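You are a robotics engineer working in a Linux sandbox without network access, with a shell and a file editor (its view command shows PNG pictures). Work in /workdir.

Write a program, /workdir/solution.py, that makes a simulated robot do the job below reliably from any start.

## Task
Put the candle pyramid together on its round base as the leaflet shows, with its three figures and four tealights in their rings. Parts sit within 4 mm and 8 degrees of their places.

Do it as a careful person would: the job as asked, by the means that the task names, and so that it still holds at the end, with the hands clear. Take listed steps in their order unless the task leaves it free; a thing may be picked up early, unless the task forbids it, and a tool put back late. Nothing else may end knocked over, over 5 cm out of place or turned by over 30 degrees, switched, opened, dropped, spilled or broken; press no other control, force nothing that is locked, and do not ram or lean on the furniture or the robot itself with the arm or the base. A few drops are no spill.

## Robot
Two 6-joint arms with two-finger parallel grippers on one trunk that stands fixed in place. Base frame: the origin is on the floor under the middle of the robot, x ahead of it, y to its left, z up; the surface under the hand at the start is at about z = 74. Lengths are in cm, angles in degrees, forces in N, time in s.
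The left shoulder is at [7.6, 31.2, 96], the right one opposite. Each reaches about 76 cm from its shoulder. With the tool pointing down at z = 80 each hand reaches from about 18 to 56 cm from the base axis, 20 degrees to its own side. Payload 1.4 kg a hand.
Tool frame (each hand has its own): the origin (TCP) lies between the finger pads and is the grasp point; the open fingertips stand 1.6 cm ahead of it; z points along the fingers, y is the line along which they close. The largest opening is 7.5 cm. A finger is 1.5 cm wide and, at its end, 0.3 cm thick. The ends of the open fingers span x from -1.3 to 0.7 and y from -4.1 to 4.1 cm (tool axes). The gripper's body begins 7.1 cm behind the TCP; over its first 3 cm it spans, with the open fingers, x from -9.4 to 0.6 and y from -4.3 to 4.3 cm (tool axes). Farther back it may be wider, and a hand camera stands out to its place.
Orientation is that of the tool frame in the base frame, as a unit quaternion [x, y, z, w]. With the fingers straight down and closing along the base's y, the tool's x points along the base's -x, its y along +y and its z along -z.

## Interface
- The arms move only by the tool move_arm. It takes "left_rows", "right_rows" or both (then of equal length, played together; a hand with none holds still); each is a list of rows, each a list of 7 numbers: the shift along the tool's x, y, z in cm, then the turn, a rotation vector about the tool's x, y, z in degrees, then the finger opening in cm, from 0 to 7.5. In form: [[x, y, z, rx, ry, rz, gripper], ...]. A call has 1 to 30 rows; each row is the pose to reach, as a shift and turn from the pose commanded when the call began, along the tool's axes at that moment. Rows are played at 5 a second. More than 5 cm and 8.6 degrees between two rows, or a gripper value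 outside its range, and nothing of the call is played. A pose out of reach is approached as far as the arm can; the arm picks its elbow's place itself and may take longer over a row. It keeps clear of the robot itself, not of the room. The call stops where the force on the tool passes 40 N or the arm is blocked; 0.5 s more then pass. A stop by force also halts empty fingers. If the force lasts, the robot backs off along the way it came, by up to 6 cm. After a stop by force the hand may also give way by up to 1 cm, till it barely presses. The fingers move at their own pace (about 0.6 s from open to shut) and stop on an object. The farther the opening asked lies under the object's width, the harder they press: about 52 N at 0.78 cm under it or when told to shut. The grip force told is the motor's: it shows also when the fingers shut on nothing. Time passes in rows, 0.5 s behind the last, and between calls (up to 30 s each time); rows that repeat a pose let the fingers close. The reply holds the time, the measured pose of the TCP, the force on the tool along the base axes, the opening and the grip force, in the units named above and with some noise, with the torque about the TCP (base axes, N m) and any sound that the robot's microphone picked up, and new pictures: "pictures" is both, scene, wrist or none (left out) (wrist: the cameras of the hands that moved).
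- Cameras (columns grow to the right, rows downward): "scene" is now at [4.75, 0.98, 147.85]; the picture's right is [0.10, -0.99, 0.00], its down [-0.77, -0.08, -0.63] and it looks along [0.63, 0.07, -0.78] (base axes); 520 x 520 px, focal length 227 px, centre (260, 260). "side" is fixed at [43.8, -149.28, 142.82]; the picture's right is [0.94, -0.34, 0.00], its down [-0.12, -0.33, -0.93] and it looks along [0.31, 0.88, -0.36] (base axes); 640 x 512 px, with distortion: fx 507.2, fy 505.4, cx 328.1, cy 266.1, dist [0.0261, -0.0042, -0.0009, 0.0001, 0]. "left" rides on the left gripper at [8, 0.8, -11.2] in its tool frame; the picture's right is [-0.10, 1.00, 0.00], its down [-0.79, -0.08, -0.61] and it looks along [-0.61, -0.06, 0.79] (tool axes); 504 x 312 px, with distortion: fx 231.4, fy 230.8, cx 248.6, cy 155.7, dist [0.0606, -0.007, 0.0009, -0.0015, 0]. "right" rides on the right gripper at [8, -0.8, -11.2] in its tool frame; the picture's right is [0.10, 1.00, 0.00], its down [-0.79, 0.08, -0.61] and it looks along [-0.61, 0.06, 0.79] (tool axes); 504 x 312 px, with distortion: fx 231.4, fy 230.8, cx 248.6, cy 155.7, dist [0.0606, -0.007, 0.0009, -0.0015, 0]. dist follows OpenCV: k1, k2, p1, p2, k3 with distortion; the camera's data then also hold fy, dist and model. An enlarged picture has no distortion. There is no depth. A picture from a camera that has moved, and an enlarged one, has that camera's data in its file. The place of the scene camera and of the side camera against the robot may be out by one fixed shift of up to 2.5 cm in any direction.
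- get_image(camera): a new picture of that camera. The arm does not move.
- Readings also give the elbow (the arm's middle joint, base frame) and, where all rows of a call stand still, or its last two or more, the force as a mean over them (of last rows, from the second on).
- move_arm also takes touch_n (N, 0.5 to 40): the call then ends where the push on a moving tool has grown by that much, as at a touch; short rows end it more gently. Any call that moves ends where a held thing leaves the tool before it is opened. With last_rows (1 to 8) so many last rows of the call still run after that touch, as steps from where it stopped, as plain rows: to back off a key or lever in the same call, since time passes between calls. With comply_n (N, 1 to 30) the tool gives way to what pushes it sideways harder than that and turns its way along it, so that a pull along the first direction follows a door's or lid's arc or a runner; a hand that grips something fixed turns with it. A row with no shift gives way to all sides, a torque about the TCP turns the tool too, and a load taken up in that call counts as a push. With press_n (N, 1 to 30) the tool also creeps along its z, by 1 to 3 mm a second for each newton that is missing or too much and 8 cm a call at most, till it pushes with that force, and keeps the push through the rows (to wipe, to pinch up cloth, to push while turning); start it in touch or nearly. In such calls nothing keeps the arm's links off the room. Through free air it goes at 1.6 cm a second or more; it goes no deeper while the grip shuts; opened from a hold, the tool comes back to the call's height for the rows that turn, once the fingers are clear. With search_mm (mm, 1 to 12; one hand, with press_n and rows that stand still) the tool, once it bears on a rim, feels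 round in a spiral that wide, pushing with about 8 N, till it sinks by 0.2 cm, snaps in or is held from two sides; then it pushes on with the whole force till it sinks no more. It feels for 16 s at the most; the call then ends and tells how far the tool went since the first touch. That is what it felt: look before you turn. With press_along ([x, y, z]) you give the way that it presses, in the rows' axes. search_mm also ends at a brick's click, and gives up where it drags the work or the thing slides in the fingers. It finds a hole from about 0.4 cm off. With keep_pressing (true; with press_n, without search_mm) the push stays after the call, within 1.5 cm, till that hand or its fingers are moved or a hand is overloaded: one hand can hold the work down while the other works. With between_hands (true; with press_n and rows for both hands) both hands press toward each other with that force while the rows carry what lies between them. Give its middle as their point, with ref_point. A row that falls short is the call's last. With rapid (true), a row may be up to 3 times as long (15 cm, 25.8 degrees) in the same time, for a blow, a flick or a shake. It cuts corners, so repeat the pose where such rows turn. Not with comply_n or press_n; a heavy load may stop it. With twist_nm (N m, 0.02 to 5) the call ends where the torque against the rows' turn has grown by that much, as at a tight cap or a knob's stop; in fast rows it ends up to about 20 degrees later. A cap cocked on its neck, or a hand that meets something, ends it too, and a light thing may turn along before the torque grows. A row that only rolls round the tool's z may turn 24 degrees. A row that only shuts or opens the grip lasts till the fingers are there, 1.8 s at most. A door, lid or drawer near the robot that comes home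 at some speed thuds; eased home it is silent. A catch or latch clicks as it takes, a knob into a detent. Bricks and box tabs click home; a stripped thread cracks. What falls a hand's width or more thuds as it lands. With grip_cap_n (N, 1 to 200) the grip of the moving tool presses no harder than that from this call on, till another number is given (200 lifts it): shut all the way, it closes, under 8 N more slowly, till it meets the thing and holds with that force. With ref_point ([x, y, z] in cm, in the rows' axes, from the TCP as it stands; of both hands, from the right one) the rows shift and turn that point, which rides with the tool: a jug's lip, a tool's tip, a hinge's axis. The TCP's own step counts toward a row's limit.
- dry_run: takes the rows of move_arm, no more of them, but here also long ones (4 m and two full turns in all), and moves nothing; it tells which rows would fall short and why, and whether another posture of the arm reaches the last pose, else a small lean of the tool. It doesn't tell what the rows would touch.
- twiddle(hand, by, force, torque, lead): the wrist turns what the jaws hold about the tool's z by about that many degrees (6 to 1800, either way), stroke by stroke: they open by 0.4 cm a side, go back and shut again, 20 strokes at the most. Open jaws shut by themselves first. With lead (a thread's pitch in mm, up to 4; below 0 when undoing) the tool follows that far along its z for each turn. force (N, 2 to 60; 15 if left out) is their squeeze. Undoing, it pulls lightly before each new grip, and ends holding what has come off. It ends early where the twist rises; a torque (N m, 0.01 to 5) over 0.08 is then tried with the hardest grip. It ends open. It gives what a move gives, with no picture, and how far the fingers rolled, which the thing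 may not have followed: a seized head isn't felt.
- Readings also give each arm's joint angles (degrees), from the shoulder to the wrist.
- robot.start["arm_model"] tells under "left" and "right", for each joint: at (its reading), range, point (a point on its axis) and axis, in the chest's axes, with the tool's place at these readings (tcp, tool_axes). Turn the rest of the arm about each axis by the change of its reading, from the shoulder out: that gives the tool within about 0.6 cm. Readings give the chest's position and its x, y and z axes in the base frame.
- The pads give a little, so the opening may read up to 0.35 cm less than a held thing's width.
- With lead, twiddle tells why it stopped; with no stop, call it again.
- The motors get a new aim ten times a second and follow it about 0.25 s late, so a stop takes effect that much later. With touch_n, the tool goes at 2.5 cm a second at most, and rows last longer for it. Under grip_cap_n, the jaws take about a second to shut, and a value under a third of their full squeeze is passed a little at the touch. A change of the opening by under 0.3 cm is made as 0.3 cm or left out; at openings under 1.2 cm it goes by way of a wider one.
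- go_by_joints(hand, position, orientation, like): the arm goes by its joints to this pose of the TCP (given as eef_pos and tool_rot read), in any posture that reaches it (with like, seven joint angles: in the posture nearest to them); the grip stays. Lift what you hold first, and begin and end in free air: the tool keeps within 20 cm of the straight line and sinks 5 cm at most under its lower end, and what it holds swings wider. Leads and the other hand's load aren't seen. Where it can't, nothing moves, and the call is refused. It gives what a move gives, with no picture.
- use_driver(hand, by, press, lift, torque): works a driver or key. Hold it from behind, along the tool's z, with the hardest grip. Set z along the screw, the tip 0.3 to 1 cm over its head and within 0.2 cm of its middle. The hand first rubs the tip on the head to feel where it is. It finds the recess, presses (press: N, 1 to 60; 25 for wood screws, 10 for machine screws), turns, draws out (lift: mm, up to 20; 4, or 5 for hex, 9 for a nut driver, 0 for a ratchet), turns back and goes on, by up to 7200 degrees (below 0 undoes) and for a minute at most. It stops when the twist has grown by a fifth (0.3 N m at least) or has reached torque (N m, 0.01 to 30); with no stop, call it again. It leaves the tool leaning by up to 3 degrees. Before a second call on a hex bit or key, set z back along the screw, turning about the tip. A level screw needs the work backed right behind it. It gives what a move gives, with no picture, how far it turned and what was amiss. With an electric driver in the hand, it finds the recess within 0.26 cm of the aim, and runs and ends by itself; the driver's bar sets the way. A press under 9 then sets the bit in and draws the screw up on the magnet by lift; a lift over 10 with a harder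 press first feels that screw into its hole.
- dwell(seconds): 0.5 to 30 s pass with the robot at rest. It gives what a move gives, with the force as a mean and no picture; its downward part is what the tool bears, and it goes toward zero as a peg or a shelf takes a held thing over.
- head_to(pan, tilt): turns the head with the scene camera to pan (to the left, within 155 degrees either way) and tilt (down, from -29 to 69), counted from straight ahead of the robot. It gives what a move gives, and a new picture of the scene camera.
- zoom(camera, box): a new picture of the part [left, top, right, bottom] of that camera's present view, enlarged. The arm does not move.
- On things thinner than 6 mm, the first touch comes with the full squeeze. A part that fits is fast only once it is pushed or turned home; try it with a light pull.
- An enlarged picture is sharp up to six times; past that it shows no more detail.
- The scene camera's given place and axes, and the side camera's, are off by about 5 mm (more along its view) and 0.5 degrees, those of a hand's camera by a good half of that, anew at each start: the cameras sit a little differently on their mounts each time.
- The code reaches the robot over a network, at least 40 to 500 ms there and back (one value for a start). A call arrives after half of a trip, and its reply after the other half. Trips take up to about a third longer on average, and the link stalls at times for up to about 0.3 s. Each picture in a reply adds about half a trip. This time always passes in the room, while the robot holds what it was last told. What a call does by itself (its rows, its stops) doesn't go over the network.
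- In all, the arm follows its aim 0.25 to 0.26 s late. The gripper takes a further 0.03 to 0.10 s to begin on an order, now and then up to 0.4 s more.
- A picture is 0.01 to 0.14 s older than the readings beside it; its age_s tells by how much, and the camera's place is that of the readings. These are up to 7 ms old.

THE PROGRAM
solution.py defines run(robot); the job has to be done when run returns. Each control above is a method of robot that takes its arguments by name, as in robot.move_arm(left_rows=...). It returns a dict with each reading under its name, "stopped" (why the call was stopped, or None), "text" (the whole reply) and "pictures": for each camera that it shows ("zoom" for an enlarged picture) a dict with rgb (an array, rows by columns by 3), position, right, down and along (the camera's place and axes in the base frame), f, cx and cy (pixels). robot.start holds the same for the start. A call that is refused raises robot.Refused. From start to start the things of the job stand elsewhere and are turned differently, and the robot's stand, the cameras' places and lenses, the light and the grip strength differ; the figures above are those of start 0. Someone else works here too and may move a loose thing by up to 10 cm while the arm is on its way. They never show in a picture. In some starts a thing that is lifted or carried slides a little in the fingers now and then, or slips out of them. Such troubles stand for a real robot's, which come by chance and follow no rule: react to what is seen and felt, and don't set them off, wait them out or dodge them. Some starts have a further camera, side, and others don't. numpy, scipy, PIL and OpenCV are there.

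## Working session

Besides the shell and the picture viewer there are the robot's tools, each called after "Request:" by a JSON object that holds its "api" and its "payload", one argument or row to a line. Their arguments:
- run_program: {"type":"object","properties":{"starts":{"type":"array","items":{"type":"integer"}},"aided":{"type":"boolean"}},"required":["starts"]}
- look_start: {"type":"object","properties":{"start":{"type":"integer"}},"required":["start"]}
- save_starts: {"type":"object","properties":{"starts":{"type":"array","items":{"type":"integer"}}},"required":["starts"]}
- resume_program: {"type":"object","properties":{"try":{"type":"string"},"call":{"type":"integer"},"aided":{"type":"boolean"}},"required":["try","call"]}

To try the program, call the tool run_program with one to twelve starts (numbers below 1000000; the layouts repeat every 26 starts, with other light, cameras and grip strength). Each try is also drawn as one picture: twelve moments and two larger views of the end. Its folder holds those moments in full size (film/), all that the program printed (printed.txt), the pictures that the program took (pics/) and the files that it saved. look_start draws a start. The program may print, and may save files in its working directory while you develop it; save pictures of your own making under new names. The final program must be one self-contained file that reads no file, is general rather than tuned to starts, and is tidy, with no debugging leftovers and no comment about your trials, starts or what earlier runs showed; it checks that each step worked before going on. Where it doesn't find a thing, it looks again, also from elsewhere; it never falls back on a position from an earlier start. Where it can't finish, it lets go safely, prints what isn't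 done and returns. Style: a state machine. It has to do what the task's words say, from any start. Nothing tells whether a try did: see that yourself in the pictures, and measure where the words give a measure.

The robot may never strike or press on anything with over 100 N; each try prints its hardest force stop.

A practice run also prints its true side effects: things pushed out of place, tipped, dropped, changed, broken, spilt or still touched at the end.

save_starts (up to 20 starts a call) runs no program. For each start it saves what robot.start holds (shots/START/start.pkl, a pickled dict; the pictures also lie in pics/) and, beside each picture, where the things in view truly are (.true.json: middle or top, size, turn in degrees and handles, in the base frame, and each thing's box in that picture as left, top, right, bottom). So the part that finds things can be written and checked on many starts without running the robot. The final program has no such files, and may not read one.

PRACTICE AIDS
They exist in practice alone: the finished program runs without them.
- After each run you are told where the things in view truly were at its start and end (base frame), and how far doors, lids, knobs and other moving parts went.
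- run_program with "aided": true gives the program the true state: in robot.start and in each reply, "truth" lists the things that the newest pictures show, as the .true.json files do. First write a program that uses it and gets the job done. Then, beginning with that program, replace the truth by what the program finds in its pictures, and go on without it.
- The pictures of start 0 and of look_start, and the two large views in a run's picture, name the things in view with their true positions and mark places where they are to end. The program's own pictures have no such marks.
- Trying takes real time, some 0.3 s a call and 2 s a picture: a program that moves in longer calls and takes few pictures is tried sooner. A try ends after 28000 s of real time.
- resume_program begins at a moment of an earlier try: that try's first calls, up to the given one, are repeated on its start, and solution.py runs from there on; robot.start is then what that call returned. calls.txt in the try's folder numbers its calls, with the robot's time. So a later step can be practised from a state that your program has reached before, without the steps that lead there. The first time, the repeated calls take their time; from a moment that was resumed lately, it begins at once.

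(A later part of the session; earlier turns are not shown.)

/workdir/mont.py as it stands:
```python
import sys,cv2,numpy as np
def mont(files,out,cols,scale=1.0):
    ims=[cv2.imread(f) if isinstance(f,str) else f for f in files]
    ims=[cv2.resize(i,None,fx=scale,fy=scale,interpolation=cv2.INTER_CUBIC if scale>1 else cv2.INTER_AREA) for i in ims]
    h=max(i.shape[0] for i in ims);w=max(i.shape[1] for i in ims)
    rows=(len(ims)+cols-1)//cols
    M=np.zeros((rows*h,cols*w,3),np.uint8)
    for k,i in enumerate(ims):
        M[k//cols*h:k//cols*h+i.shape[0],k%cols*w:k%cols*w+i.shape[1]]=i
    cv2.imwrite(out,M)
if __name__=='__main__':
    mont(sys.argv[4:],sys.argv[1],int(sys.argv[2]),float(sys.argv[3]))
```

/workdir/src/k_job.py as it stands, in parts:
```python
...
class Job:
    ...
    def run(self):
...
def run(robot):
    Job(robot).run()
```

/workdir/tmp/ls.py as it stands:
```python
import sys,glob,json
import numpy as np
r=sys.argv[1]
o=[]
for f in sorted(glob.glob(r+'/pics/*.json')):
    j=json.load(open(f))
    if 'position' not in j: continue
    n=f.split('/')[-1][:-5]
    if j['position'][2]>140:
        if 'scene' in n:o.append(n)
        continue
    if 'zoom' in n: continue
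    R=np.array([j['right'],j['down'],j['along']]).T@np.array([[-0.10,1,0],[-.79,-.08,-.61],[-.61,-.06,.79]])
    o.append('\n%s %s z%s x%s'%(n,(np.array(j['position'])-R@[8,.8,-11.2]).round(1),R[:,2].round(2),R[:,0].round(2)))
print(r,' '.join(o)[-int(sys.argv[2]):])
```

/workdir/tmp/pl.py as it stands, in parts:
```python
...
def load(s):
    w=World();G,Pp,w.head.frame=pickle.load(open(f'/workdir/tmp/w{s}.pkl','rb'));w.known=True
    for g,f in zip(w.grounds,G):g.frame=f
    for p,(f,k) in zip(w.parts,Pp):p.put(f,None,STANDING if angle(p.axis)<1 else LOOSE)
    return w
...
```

Request:
{"api": "run_program", "payload": {
  "starts": [112,62,82,65]
}}

```text
start 112: the program ran to its end; ended at 1300 s after 671 calls; force stops 0; side effects: cp figure on the floor; picture: runs/026_start112/film.png
truly, at the start (base frame, cm): round pyramid base middle [52.4, 2.6, 75.5], turned -90.0 degrees; pyramid spindle middle [59.9, 17.8, 81.7], turned -91.0 degrees; turned pyramid pillar middle [53.9, 17.9, 79.9], turned -91.0 degrees; turned pyramid pillar middle [47.9, 18.0, 79.9], turned -91.0 degrees; red cross beam middle [66.3, 25.7, 76.2], turned -91.0 degrees; white pyramid turntable middle [55.8, 30.3, 76.7], turned -91.0 degrees; turned snowman figure middle [47.2, 33.0, 77.6], turned -164.0 degrees; turned fir figure middle [35.4, 38.8, 76.6], turned 150.0 degrees; turned fir figure middle [50.6, 22.0, 77.6], turned -30.0 degrees; wooden fan wheel middle [59.7, -24.5, 77.6], turned -90.0 degrees; red pyramid tealight middle [43.0, -15.8, 75.8], turned -90.0 degrees; red pyramid tealight middle [43.0, -23.0, 75.8], turned -90.0 degrees; red pyramid tealight middle [39.4, -32.0, 75.6], turned -82.0 degrees; red pyramid tealight middle [50.0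, -15.8, 75.8], turned -90.0 degrees; pillar board middle [54.5, 25.9, 75.2], turned -91.0 degrees
truly, at the end (base frame, cm): round pyramid base middle [52.5, 2.6, 75.5], turned -90.0 degrees; pyramid spindle middle [52.5, 2.6, 82.5], turned -107.0 degrees; turned pyramid pillar middle [52.4, 10.2, 80.8], turned -107.0 degrees; turned pyramid pillar middle [52.5, -5.0, 80.8], turned -113.0 degrees; red cross beam middle [52.4, 2.6, 85.0], turned -90.0 degrees; white pyramid turntable middle [52.4, 2.6, 79.3], turned -79.0 degrees; turned snowman figure middle [11.6, -22.0, 1.0], turned -178.0 degrees; turned fir figure middle [59.7, 0.7, 76.6], turned 59.0 degrees; turned fir figure middle [58.5, 4.8, 77.3], turned -132.0 degrees; wooden fan wheel middle [32.3, 1.4, 76.6], turned -44.0 degrees; red pyramid tealight middle [58.2, 8.4, 76.6], turned -52.0 degrees; red pyramid tealight middle [58.2, -3.2, 76.6], turned -77.0 degrees; red pyramid tealight middle [46.6, -3.2, 76.6], turned -50.0 degrees; red pyramid tealight middle [46.6, 8.4, 76.6], turned -67.0 degrees; pillar board middle [48.6, 25.6, 75.2], turned -91.0 degrees
The tealight is in its place.
The tealight is in its place.
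The tealight is in its place.
The tealight is in its place.
The spindle is in its place.
The turntable is in its place.
The fir is in its place.
The fir is in its place.
The snowman is in its place.
The pillar is in its place.
The pillar is in its place.
Trouble: the cross beam is not where it was.
The cross beam is in its place.
Trouble: something on the table has been moved.
Trouble: no hand can bring the fir to its place.
Trouble: no hand can bring the fir to its place.
Trouble: no hand can bring the fir to its place.
Trouble: no hand can bring the fir to its place.
Trouble: no hand can bring the fir to its place.
Trouble: no hand can bring the fir to its place.
Trouble: no hand can bring the fir to its place.
Not done: a fir is not in its place.
Not done: a snowman is not in its place.
Not done: a fan wheel is not in its place.
Not done: the board is not back in its place.

start 62: the program ran to its end; ended at 949 s after 544 calls; force stops 0; side effects: none; picture: runs/026_start62/film.png
truly, at the start (base frame, cm): round pyramid base middle [51.5, 2.0, 75.5], turned -90.0 degrees; pyramid spindle middle [60.0, 19.7, 81.7], turned -90.0 degrees; turned pyramid pillar middle [54.0, 19.7, 79.9], turned -90.0 degrees; turned pyramid pillar middle [48.0, 19.7, 79.9], turned -90.0 degrees; red cross beam middle [66.3, 27.7, 76.2], turned -90.0 degrees; white pyramid turntable middle [55.7, 32.2, 76.7], turned -90.0 degrees; turned snowman figure middle [47.2, 34.6, 77.6], turned 52.0 degrees; turned fir figure middle [39.6, 43.3, 76.6], turned -37.0 degrees; turned fir figure middle [47.2, 26.5, 77.6], turned -91.0 degrees; wooden fan wheel middle [59.7, -24.5, 77.6], turned -90.0 degrees; red pyramid tealight middle [43.0, -15.8, 75.8], turned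 -90.0 degrees; red pyramid tealight middle [43.0, -23.0, 75.8], turned -90.0 degrees; red pyramid tealight middle [49.3, -35.8, 74.8], turned -79.0 degrees; red pyramid tealight middle [50.0, -15.8, 75.8], turned -90.0 degrees; fan wheel board middle [54.5, -23.0, 75.2], turned -90.0 degrees; pillar board middle [54.5, 27.7, 75.2], turned -90.0 degrees
truly, at the end (base frame, cm): round pyramid base middle [51.5, 2.0, 75.5], turned -90.0 degrees; pyramid spindle middle [51.5, 2.0, 82.5], turned -105.0 degrees; turned pyramid pillar middle [51.5, -5.6, 80.7], turned -105.0 degrees; turned pyramid pillar middle [51.5, 9.6, 80.7], turned -98.0 degrees; red cross beam middle [51.6, 1.9, 84.9], turned -90.0 degrees; white pyramid turntable middle [51.6, 2.0, 79.3], turned -93.0 degrees; turned snowman figure middle [48.1, 2.2, 80.9], turned 41.0 degrees; turned fir figure middle [53.5, 5.0, 80.9], turned -155.0 degrees; turned fir figure middle [53.2, -1.1, 80.9], turned -47.0 degrees; wooden fan wheel middle [51.5, 2.0, 90.0], turned -45.0 degrees; red pyramid tealight middle [57.4, 7.7, 76.6], turned -60.0 degrees; red pyramid tealight middle [57.3, -3.8, 76.6], turned -67.0 degrees; red pyramid tealight middle [45.7, -3.8, 76.6], turned 31.0 degrees; red pyramid tealight middle [45.7, 7.9, 76.6], turned -68.0 degrees
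The tealight is in its place.
The tealight is in its place.
The tealight is in its place.
The tealight is in its place.
The spindle is in its place.
The turntable is in its place.
Trouble: the fir is held too low to go into its ring.
The fir is in its place.
The fir is in its place.
The snowman is in its place.
The pillar is in its place.
The pillar is in its place.
The cross beam is in its place.
The fan wheel is in its place.

start 82: the program ran to its end; ended at 804 s after 526 calls; force stops 0; side effects: none; picture: runs/026_start82/film.png
truly, at the start (base frame, cm): round pyramid base middle [51.5, -3.0, 75.5], turned -90.0 degrees; pyramid spindle middle [59.5, 12.4, 81.7], turned -92.0 degrees; turned pyramid pillar middle [53.5, 12.5, 79.9], turned -92.0 degrees; turned pyramid pillar middle [47.5, 12.7, 79.9], turned -92.0 degrees; red cross beam middle [66.0, 20.2, 76.2], turned -92.0 degrees; white pyramid turntable middle [55.5, 25.0, 76.7], turned -92.0 degrees; turned snowman figure middle [43.5, 21.8, 77.6], turned -32.0 degrees; turned fir figure middle [33.4, 22.7, 76.6], turned 107.0 degrees; turned fir figure middle [45.5, 17.6, 77.6], turned 179.0 degrees; wooden fan wheel middle [59.7, -29.5, 77.6], turned -90.0 degrees; red pyramid tealight middle [43.0, -20.8, 75.8], turned -90.0 degrees; red pyramid tealight middle [43.0, -28.0, 75.8], turned -90.0 degrees; red pyramid tealight middle [39.3, -37.9, 75.5], turned -178.0 degrees; red pyramid tealight middle [50.0, -20.8, 75.8], turned -90.0 degrees; fan wheel board middle [54.5, -28.0, 75.2], turned -90.0 degrees; pillar board middle [54.2, 20.5, 75.2], turned -92.0 degrees
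truly, at the end (base frame, cm): round pyramid base middle [51.5, -3.0, 75.5], turned -90.0 degrees; pyramid spindle middle [51.5, -3.0, 82.5], turned -113.0 degrees; turned pyramid pillar middle [51.6, 4.6, 80.7], turned -98.0 degrees; turned pyramid pillar middle [51.5, -10.6, 80.7], turned -113.0 degrees; red cross beam middle [51.6, -3.0, 84.9], turned -90.0 degrees; white pyramid turntable middle [51.5, -3.0, 79.3], turned -91.0 degrees; turned snowman figure middle [48.1, -3.0, 80.9], turned -18.0 degrees; turned fir figure middle [53.3, -6.1, 80.9], turned 129.0 degrees; turned fir figure middle [53.4, 0.0, 80.9], turned 74.0 degrees; wooden fan wheel middle [51.5, -3.1, 90.0], turned -46.0 degrees; red pyramid tealight middle [57.3, -8.8, 76.6], turned -81.0 degrees; red pyramid tealight middle [57.4, 2.8, 76.6], turned -61.0 degrees; red pyramid tealight middle [45.6, -8.8, 76.6], turned -147.0 degrees; red pyramid tealight middle [45.7, 2.8, 76.6], turned -60.0 degrees
The tealight is in its place.
The tealight is in its place.
The tealight is in its place.
The tealight is in its place.
The spindle is in its place.
The turntable is in its place.
The fir is in its place.
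Trouble: the fir or its seat does not show where it should.
The fir is in its place.
The snowman is in its place.
The pillar is in its place.
The pillar is in its place.
The cross beam is in its place.
The fan wheel is in its place.

start 65: the program ran to its end; ended at 1095 s after 525 calls; force stops 0; side effects: none; picture: runs/026_start65/film.png
truly, at the start (base frame, cm): round pyramid base middle [51.5, -3.0, 75.5], turned -90.0 degrees; pyramid spindle middle [60.0, 14.0, 81.7], turned -90.0 degrees; turned pyramid pillar middle [54.0, 14.0, 79.9], turned -90.0 degrees; turned pyramid pillar middle [48.0, 14.0, 79.9], turned -90.0 degrees; red cross beam middle [66.3, 22.0, 76.2], turned -90.0 degrees; white pyramid turntable middle [55.7, 26.5, 76.7], turned -90.0 degrees; turned snowman figure middle [53.7, 18.2, 77.6], turned 76.0 degrees; turned fir figure middle [41.8, 38.5, 76.6], turned 142.0 degrees; turned fir figure middle [46.9, 20.9, 77.6], turned 156.0 degrees; wooden fan wheel middle [62.1, -35.7, 77.6], turned 5.0 degrees; red pyramid tealight middle [43.0, -20.8, 75.8], turned -90.0 degrees; red pyramid tealight middle [46.3, -31.6, 75.8], turned -47.0 degrees; red pyramid tealight middle [45.4, -40.0, 75.4], turned -86.0 degrees; red pyramid tealight middle [50.0, -20.8, 75.8], turned -90.0 degrees; fan wheel board middle [54.5, -28.0, 75.2], turned -90.0 degrees; pillar board middle [54.5, 22.0, 75.2], turned -90.0 degrees
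truly, at the end (base frame, cm): round pyramid base middle [51.5, -3.0, 75.5], turned -90.0 degrees; pyramid spindle middle [51.5, -3.0, 82.5], turned -105.0 degrees; turned pyramid pillar middle [51.5, 4.5, 80.7], turned -9.0 degrees; turned pyramid pillar middle [51.5, -10.6, 80.7], turned -39.0 degrees; red cross beam middle [51.5, -3.1, 84.9], turned -90.0 degrees; white pyramid turntable middle [51.5, -3.0, 79.3], turned -95.0 degrees; turned snowman figure middle [43.6, -0.9, 76.8], turned -77.0 degrees; turned fir figure middle [44.7, 8.6, 74.8], turned -103.0 degrees; turned fir figure middle [59.1, -5.0, 76.6], turned -22.0 degrees; wooden fan wheel middle [62.1, -35.7, 77.6], turned 5.0 degrees; red pyramid tealight middle [45.8, 2.8, 76.6], turned -60.0 degrees; red pyramid tealight middle [57.3, 2.7, 76.6], turned -10.0 degrees; red pyramid tealight middle [45.7, -8.8, 76.6], turned -4.0 degrees; red pyramid tealight middle [57.2, -8.8, 76.6], turned -82.0 degrees
The tealight is in its place.
The tealight is in its place.
The tealight is in its place.
The tealight is in its place.
The spindle is in its place.
Trouble: the turntable slipped out of the fingers.
The turntable is in its place.
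The fir is in its place.
The fir is in its place.
The snowman is in its place.
The pillar is in its place.
The pillar is in its place.
Trouble: something on the table has been moved.
Trouble: no hand can bring the fir to its place.
Trouble: no hand can bring the fir to its place.
Trouble: no hand can bring the fir to its place.
Trouble: no hand can bring the fir to its place.
Trouble: no hand can bring the fir to its place.
Trouble: no hand can bring the fir to its place.
Trouble: no hand can bring the fir to its place.
Not done: a fir is not in its place.
Not done: a fir is not in its place.
Not done: a snowman is not in its place.
Not done: a fan wheel is not in its place.
```

```bash
cd /workdir; python tmp/ls.py runs/026_start65 1500 | head -14; ls runs/026_start65/pics/*.png | sed 's/.*\///' | awk -F_ '$1>400 && $1<500' | tr '\n' ' '; python tmp/ls.py runs/026_start112 2600 | head -26; cat > tmp/pk.py <<'E'
import sys,glob,json,subprocess
out=[]
for r in sys.argv[1:]:
    fs=sorted(glob.glob(r+'/pics/*.json'));js=[json.load(open(f)) for f in fs]
    k=[i for i,j in enumerate(js) if 'position' in j and 45<j['position'][0]<56 and j['position'][2]<115 and j['along'][1]<-.45 and j['right'][0]>.88 and j['along'][2]<-.6]
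    last=k[-1]
    out+=[f[:-5]+'.png' for f in fs[last-6:last+2]]
print(out);subprocess.run(['python','mont.py','tmp/a.png','4','0.9']+out)
E
python tmp/pk.py runs/026_start65 runs/026_start112
```

```text
runs/026_start65 0.68 -0.6 ] 
384_left [53.8 18.6 77.7] z[ 0.29 -0.52 -0.8 ] x[-0.42  0.68 -0.6 ] 
390_left [47.7 -2.2 84.8] z[ 0.61  0.02 -0.79] x[-0.79  0.03 -0.61] 
395_right [ 45.5 -16.   86.7] z[ 0.09  0.74 -0.67] x[ 0.1  -0.68 -0.73] 
424_right [47.7 14.5 89.4] z[ 0.42  0.42 -0.8 ] x[-0.45 -0.68 -0.59] 
428_right [47.9 14.5 83.4] z[ 0.42  0.42 -0.8 ] x[-0.45 -0.67 -0.59] 
438_right [51.4 -9.9 94.7] z[ 0.55  0.23 -0.8 ] x[-0.67 -0.45 -0.6 ] 
442_left [36.   0.4 86.7] z[ 0.59 -0.4  -0.69] x[-0.56  0.41 -0.72] 
459_left [54.  14.4 88.5] z[ 0.38 -0.08 -0.92] x[-0.89  0.23 -0.39] 
463_left [54.3 14.3 82.6] z[ 0.38 -0.07 -0.92] x[-0.89  0.24 -0.39] 
469_left [51.8  5.  86.5] z[ 0.34 -0.18 -0.92] x[-0.81  0.45 -0.39] 
473_right [35.4 -5.4 87.9] z[ 0.61  0.45 -0.65] x[-0.43 -0.51 -0.75] 
497_left [65.8 28.1 81.2] z[ 0.28 -0.16 -0.94] x[ 0.04  0.99 -0.15] 
501_left [66.7 28.3 78. ] z[ 0.3  -0.16 -0.94] x[ 0.05  0.99 -0.15] 
410_zoom.png 411_zoom.png 413_zoom.png 414_zoom.png 418_zoom.png 419_zoom.png 424_right.png 428_right.png 438_right.png 442_left.png 446_zoom.png 447_zoom.png 449_zoom.png 450_zoom.png 453_zoom.png 454_zoom.png 459_left.png 463_left.png 469_left.png 473_right.png 477_zoom.png 478_zoom.png 482_zoom.png 484_zoom.png 487_zoom.png 488_zoom.png 491_zoom.png 492_zoom.png 497_left.png runs/026_start112 [-0.07  0.75 -0.66] x[ 0.36 -0.6  -0.72] 
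450_left [48.  18.3 87.4] z[ 0.48 -0.12 -0.87] x[-0.85  0.21 -0.49] 
456_left [48.1 18.4 81.6] z[ 0.48 -0.13 -0.87] x[-0.84  0.21 -0.5 ] 
463_left [52.9 -3.9 87.1] z[ 0.45 -0.23 -0.86] x[-0.76  0.41 -0.51] 
467_right [ 45.  -15.7  86. ] z[ 0.39  0.66 -0.64] x[-0.06 -0.68 -0.73] 
518_left [54.2 18.3 88. ] z[ 0.33 -0.09 -0.94] x[-0.91  0.24 -0.34] 
523_left [54.2 18.2 82.1] z[ 0.33 -0.08 -0.94] x[-0.91  0.24 -0.34] 
529_left [52.2 11.  85.6] z[ 0.31 -0.13 -0.94] x[-0.88  0.34 -0.34] 
534_right [36.3  0.6 88. ] z[ 0.6   0.47 -0.64] x[-0.34 -0.58 -0.74] 
551_left [65.3 31.5 78.9] z[ 0.27  0.01 -0.96] x[-0.01  1.    0.01] 553_scene 
560_left [65.5 31.7 78.6] z[ 0.26 -0.16 -0.95] x[ 0.04  0.99 -0.15] 
564_left [48.3 19.3 79.8] z[ 0.5  -0.12 -0.86] x[-0.83  0.23 -0.51] 575_scene 
581_left [61.5 31.3 81.1] z[ 0.26  0.01 -0.96] x[0.   1.   0.01] 
584_left [60.4 31.5 80.4] z[ 0.25  0.01 -0.97] x[0.01 1.   0.02] 
589_left [60.5 31.4 77.4] z[ 0.25  0.01 -0.97] x[0.01 1.   0.02] 
595_left [52.5  9.6 92.8] z[ 0.26  0.04 -0.96] x[-0.02  1.    0.04] 
598_left [52.1  9.8 92. ] z[ 0.26 -0.05 -0.96] x[ 0.01  1.   -0.05] 
602_right [42.8 -6.  92.2] z[ 0.5   0.57 -0.64] x[-0.2  -0.65 -0.74] 
641_right [ 59.4 -23.9  84.9] z[ 0.64 -0.06 -0.76] x[-0.76 -0.17 -0.63] 
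646_right [ 59.3 -24.5  81. ] z[ 0.63 -0.07 -0.77] x[-0.77 -0.17 -0.62] 
653_right [51.9  2.6 96.5] z[ 0.48  0.41 -0.77] x[-0.41 -0.68 -0.61] 
657_left [45.4 14.2 89.9] z[ 0.33 -0.62 -0.71] x[-0.41  0.59 -0.7 ] 671_scene 
677_right [31.5  1.6 82.9] z[ 0.5   0.41 -0.76] x[-0.41 -0.66 -0.63] 
684_left [ 37.8  31.9 100.2] z[ 0.2   0.   -0.98] x[-0.98 -0.03 -0.2 ] 
687_left [ 45.8  17.  100.4] z[ 0.09 -0.18 -0.98] x[-0.6   0.78 -0.2 ] 
690_left [37.8 31.9 99.9] z[ 0.2  -0.   -0.98] x[-0.98 -0.03 -0.2 ] 
['runs/026_start65/pics/537_zoom.png', 'runs/026_start65/pics/538_zoom.png', 'runs/026_start65/pics/543_zoom.png', 'runs/026_start65/pics/544_zoom.png', 'runs/026_start65/pics/546_zoom.png', 'runs/026_start65/pics/547_zoom.png', 'runs/026_start65/pics/551_zoom.png', 'runs/026_start65/pics/552_zoom.png', 'runs/026_start112/pics/622_zoom.png', 'runs/026_start112/pics/623_zoom.png', 'runs/026_start112/pics/628_zoom.png', 'runs/026_start112/pics/629_zoom.png', 'runs/026_start112/pics/631_zoom.png', 'runs/026_start112/pics/632_zoom.png', 'runs/026_start112/pics/636_zoom.png', 'runs/026_start112/pics/637_zoom.png']
```

View /workdir/tmp/a.png

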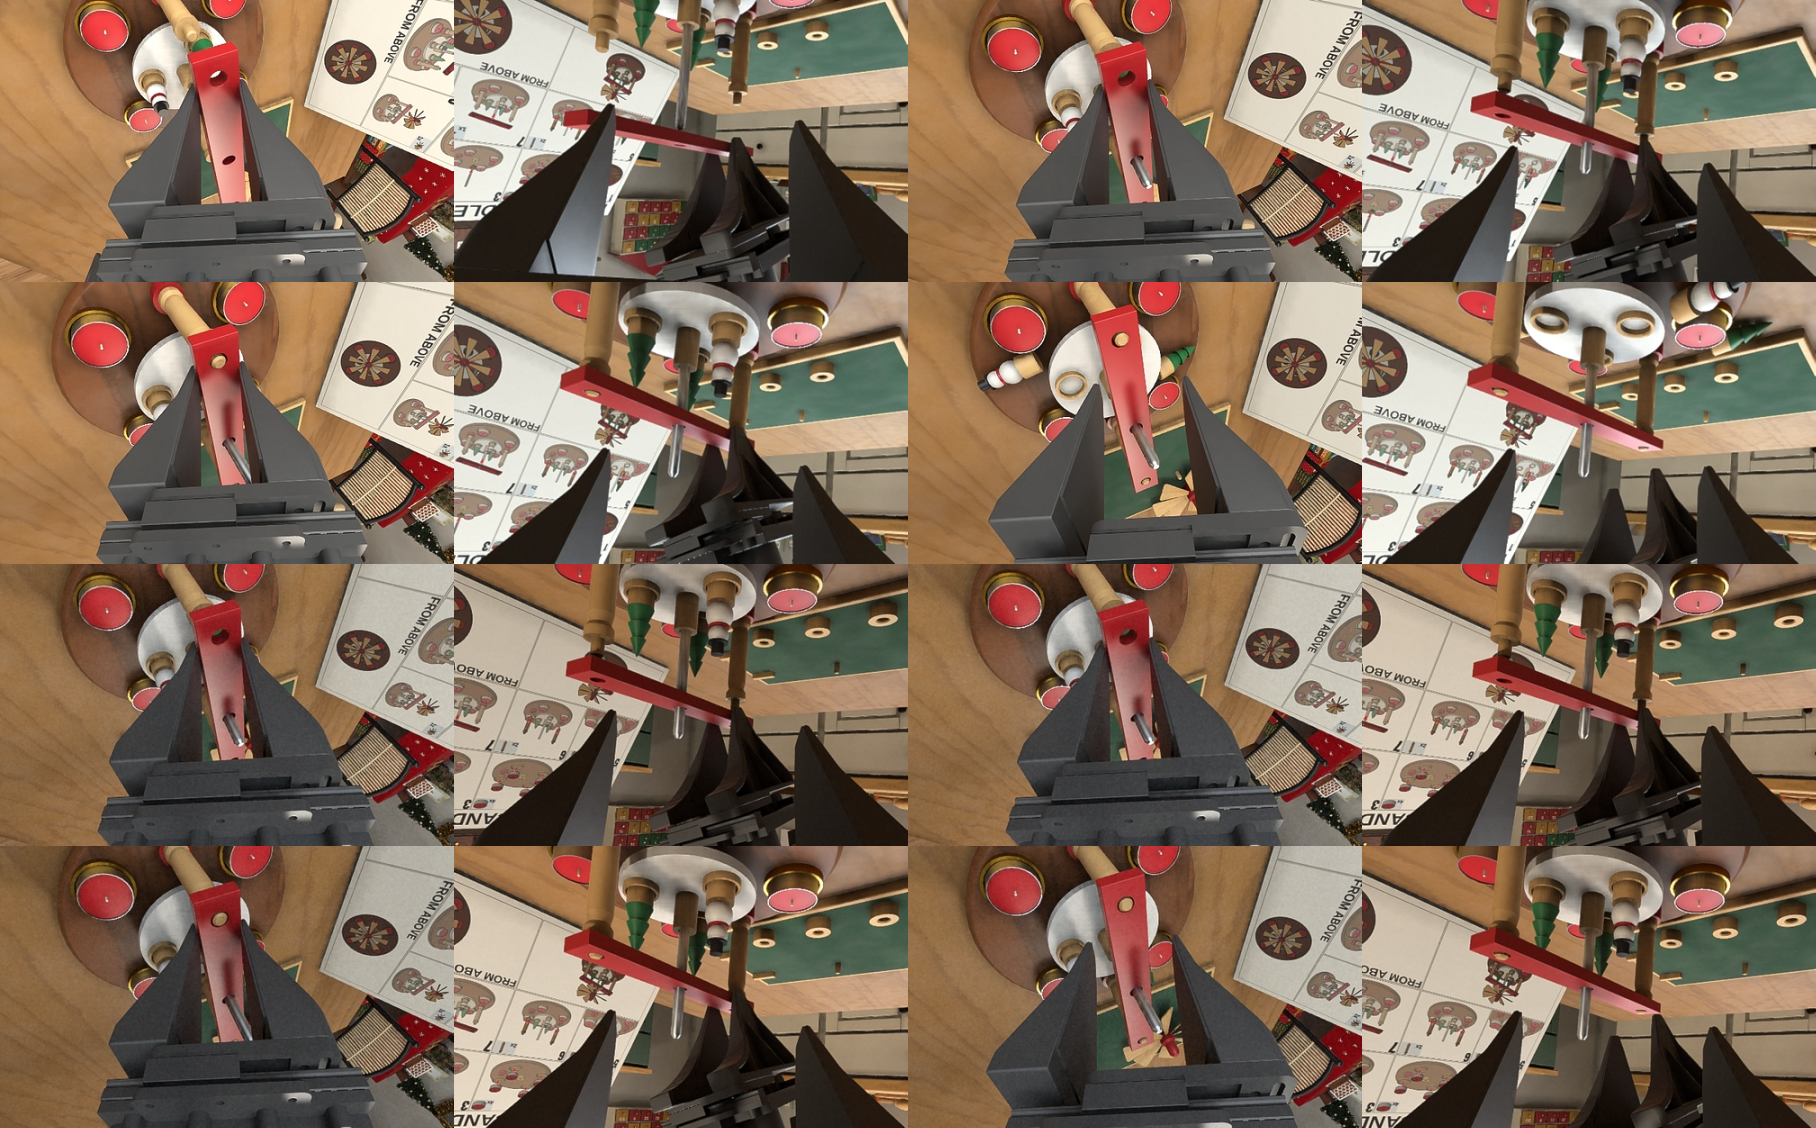

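```bash
cd /workdir && P=runs/026_start112/pics; python mont.py tmp/a.png 4 0.9 $(ls $P/*.png | awk -F/ '{n=substr($NF,1,3)+0; if(n>=653 && n<=674) print}'); ls $P/*.png | awk -F/ '{n=substr($NF,1,3)+0; if(n>=653 && n<=674) printf "%s ", $NF}'; grep -i -n "thud\|sound" runs/026_start112/calls.txt runs/026_start65/calls.txt | head
```

```text
653_right.png 657_left.png 663_zoom.png 664_zoom.png 667_zoom.png 668_zoom.png 671_scene.png 672_zoom.png 673_zoom.png 674_zoom.png 
```

View /workdir/tmp/a.png

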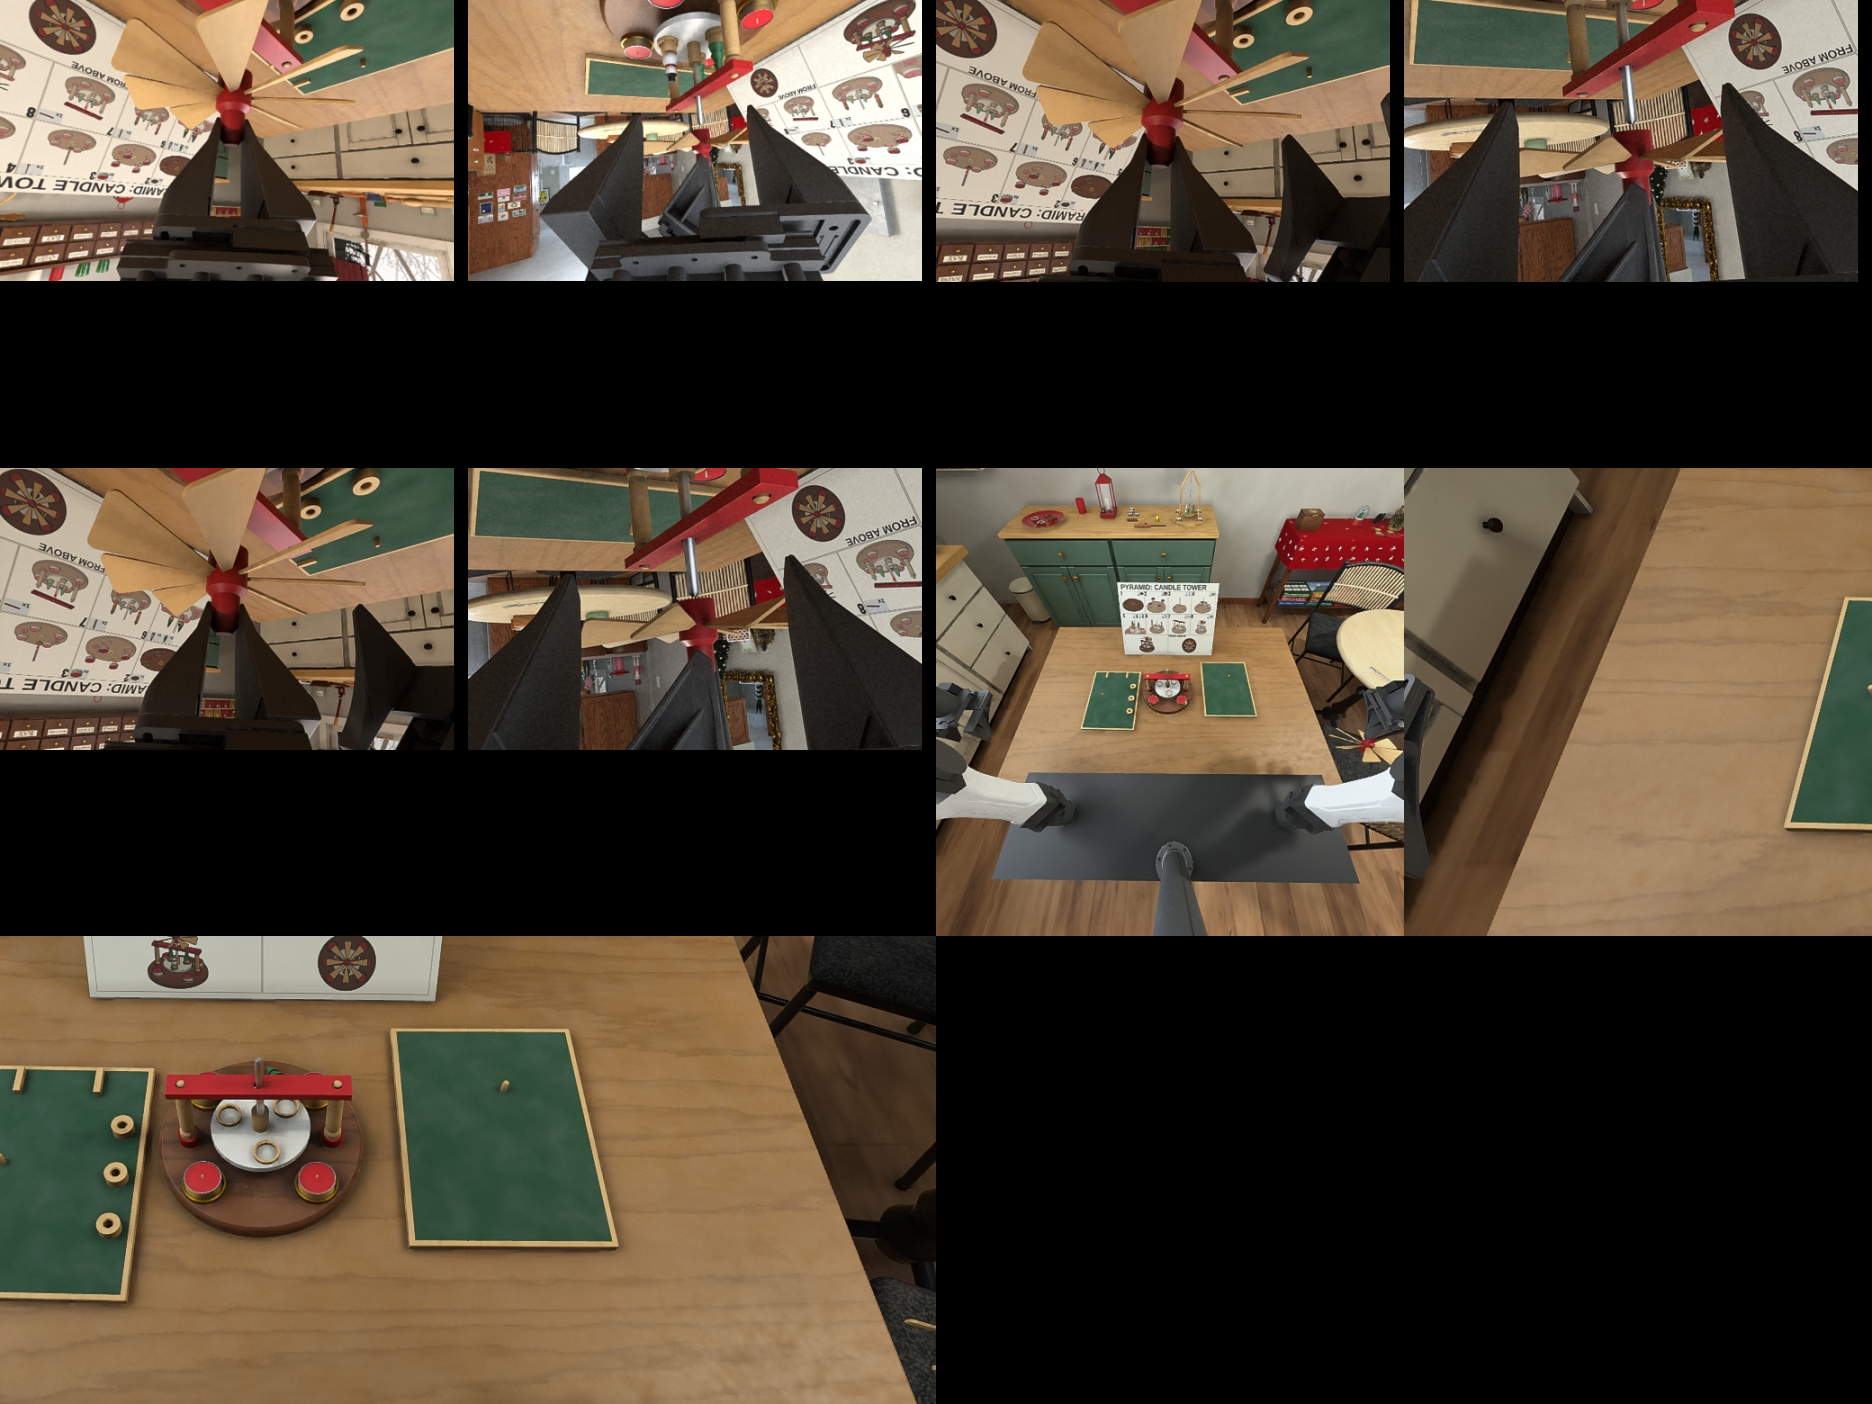

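```bash
cd /workdir && cmp solution.py old/final_v9.py && echo same_as_last_run && python3 -c "import ast;ast.parse(open('solution.py').read());print('parses')"
```

```text
same_as_last_run
parses
```

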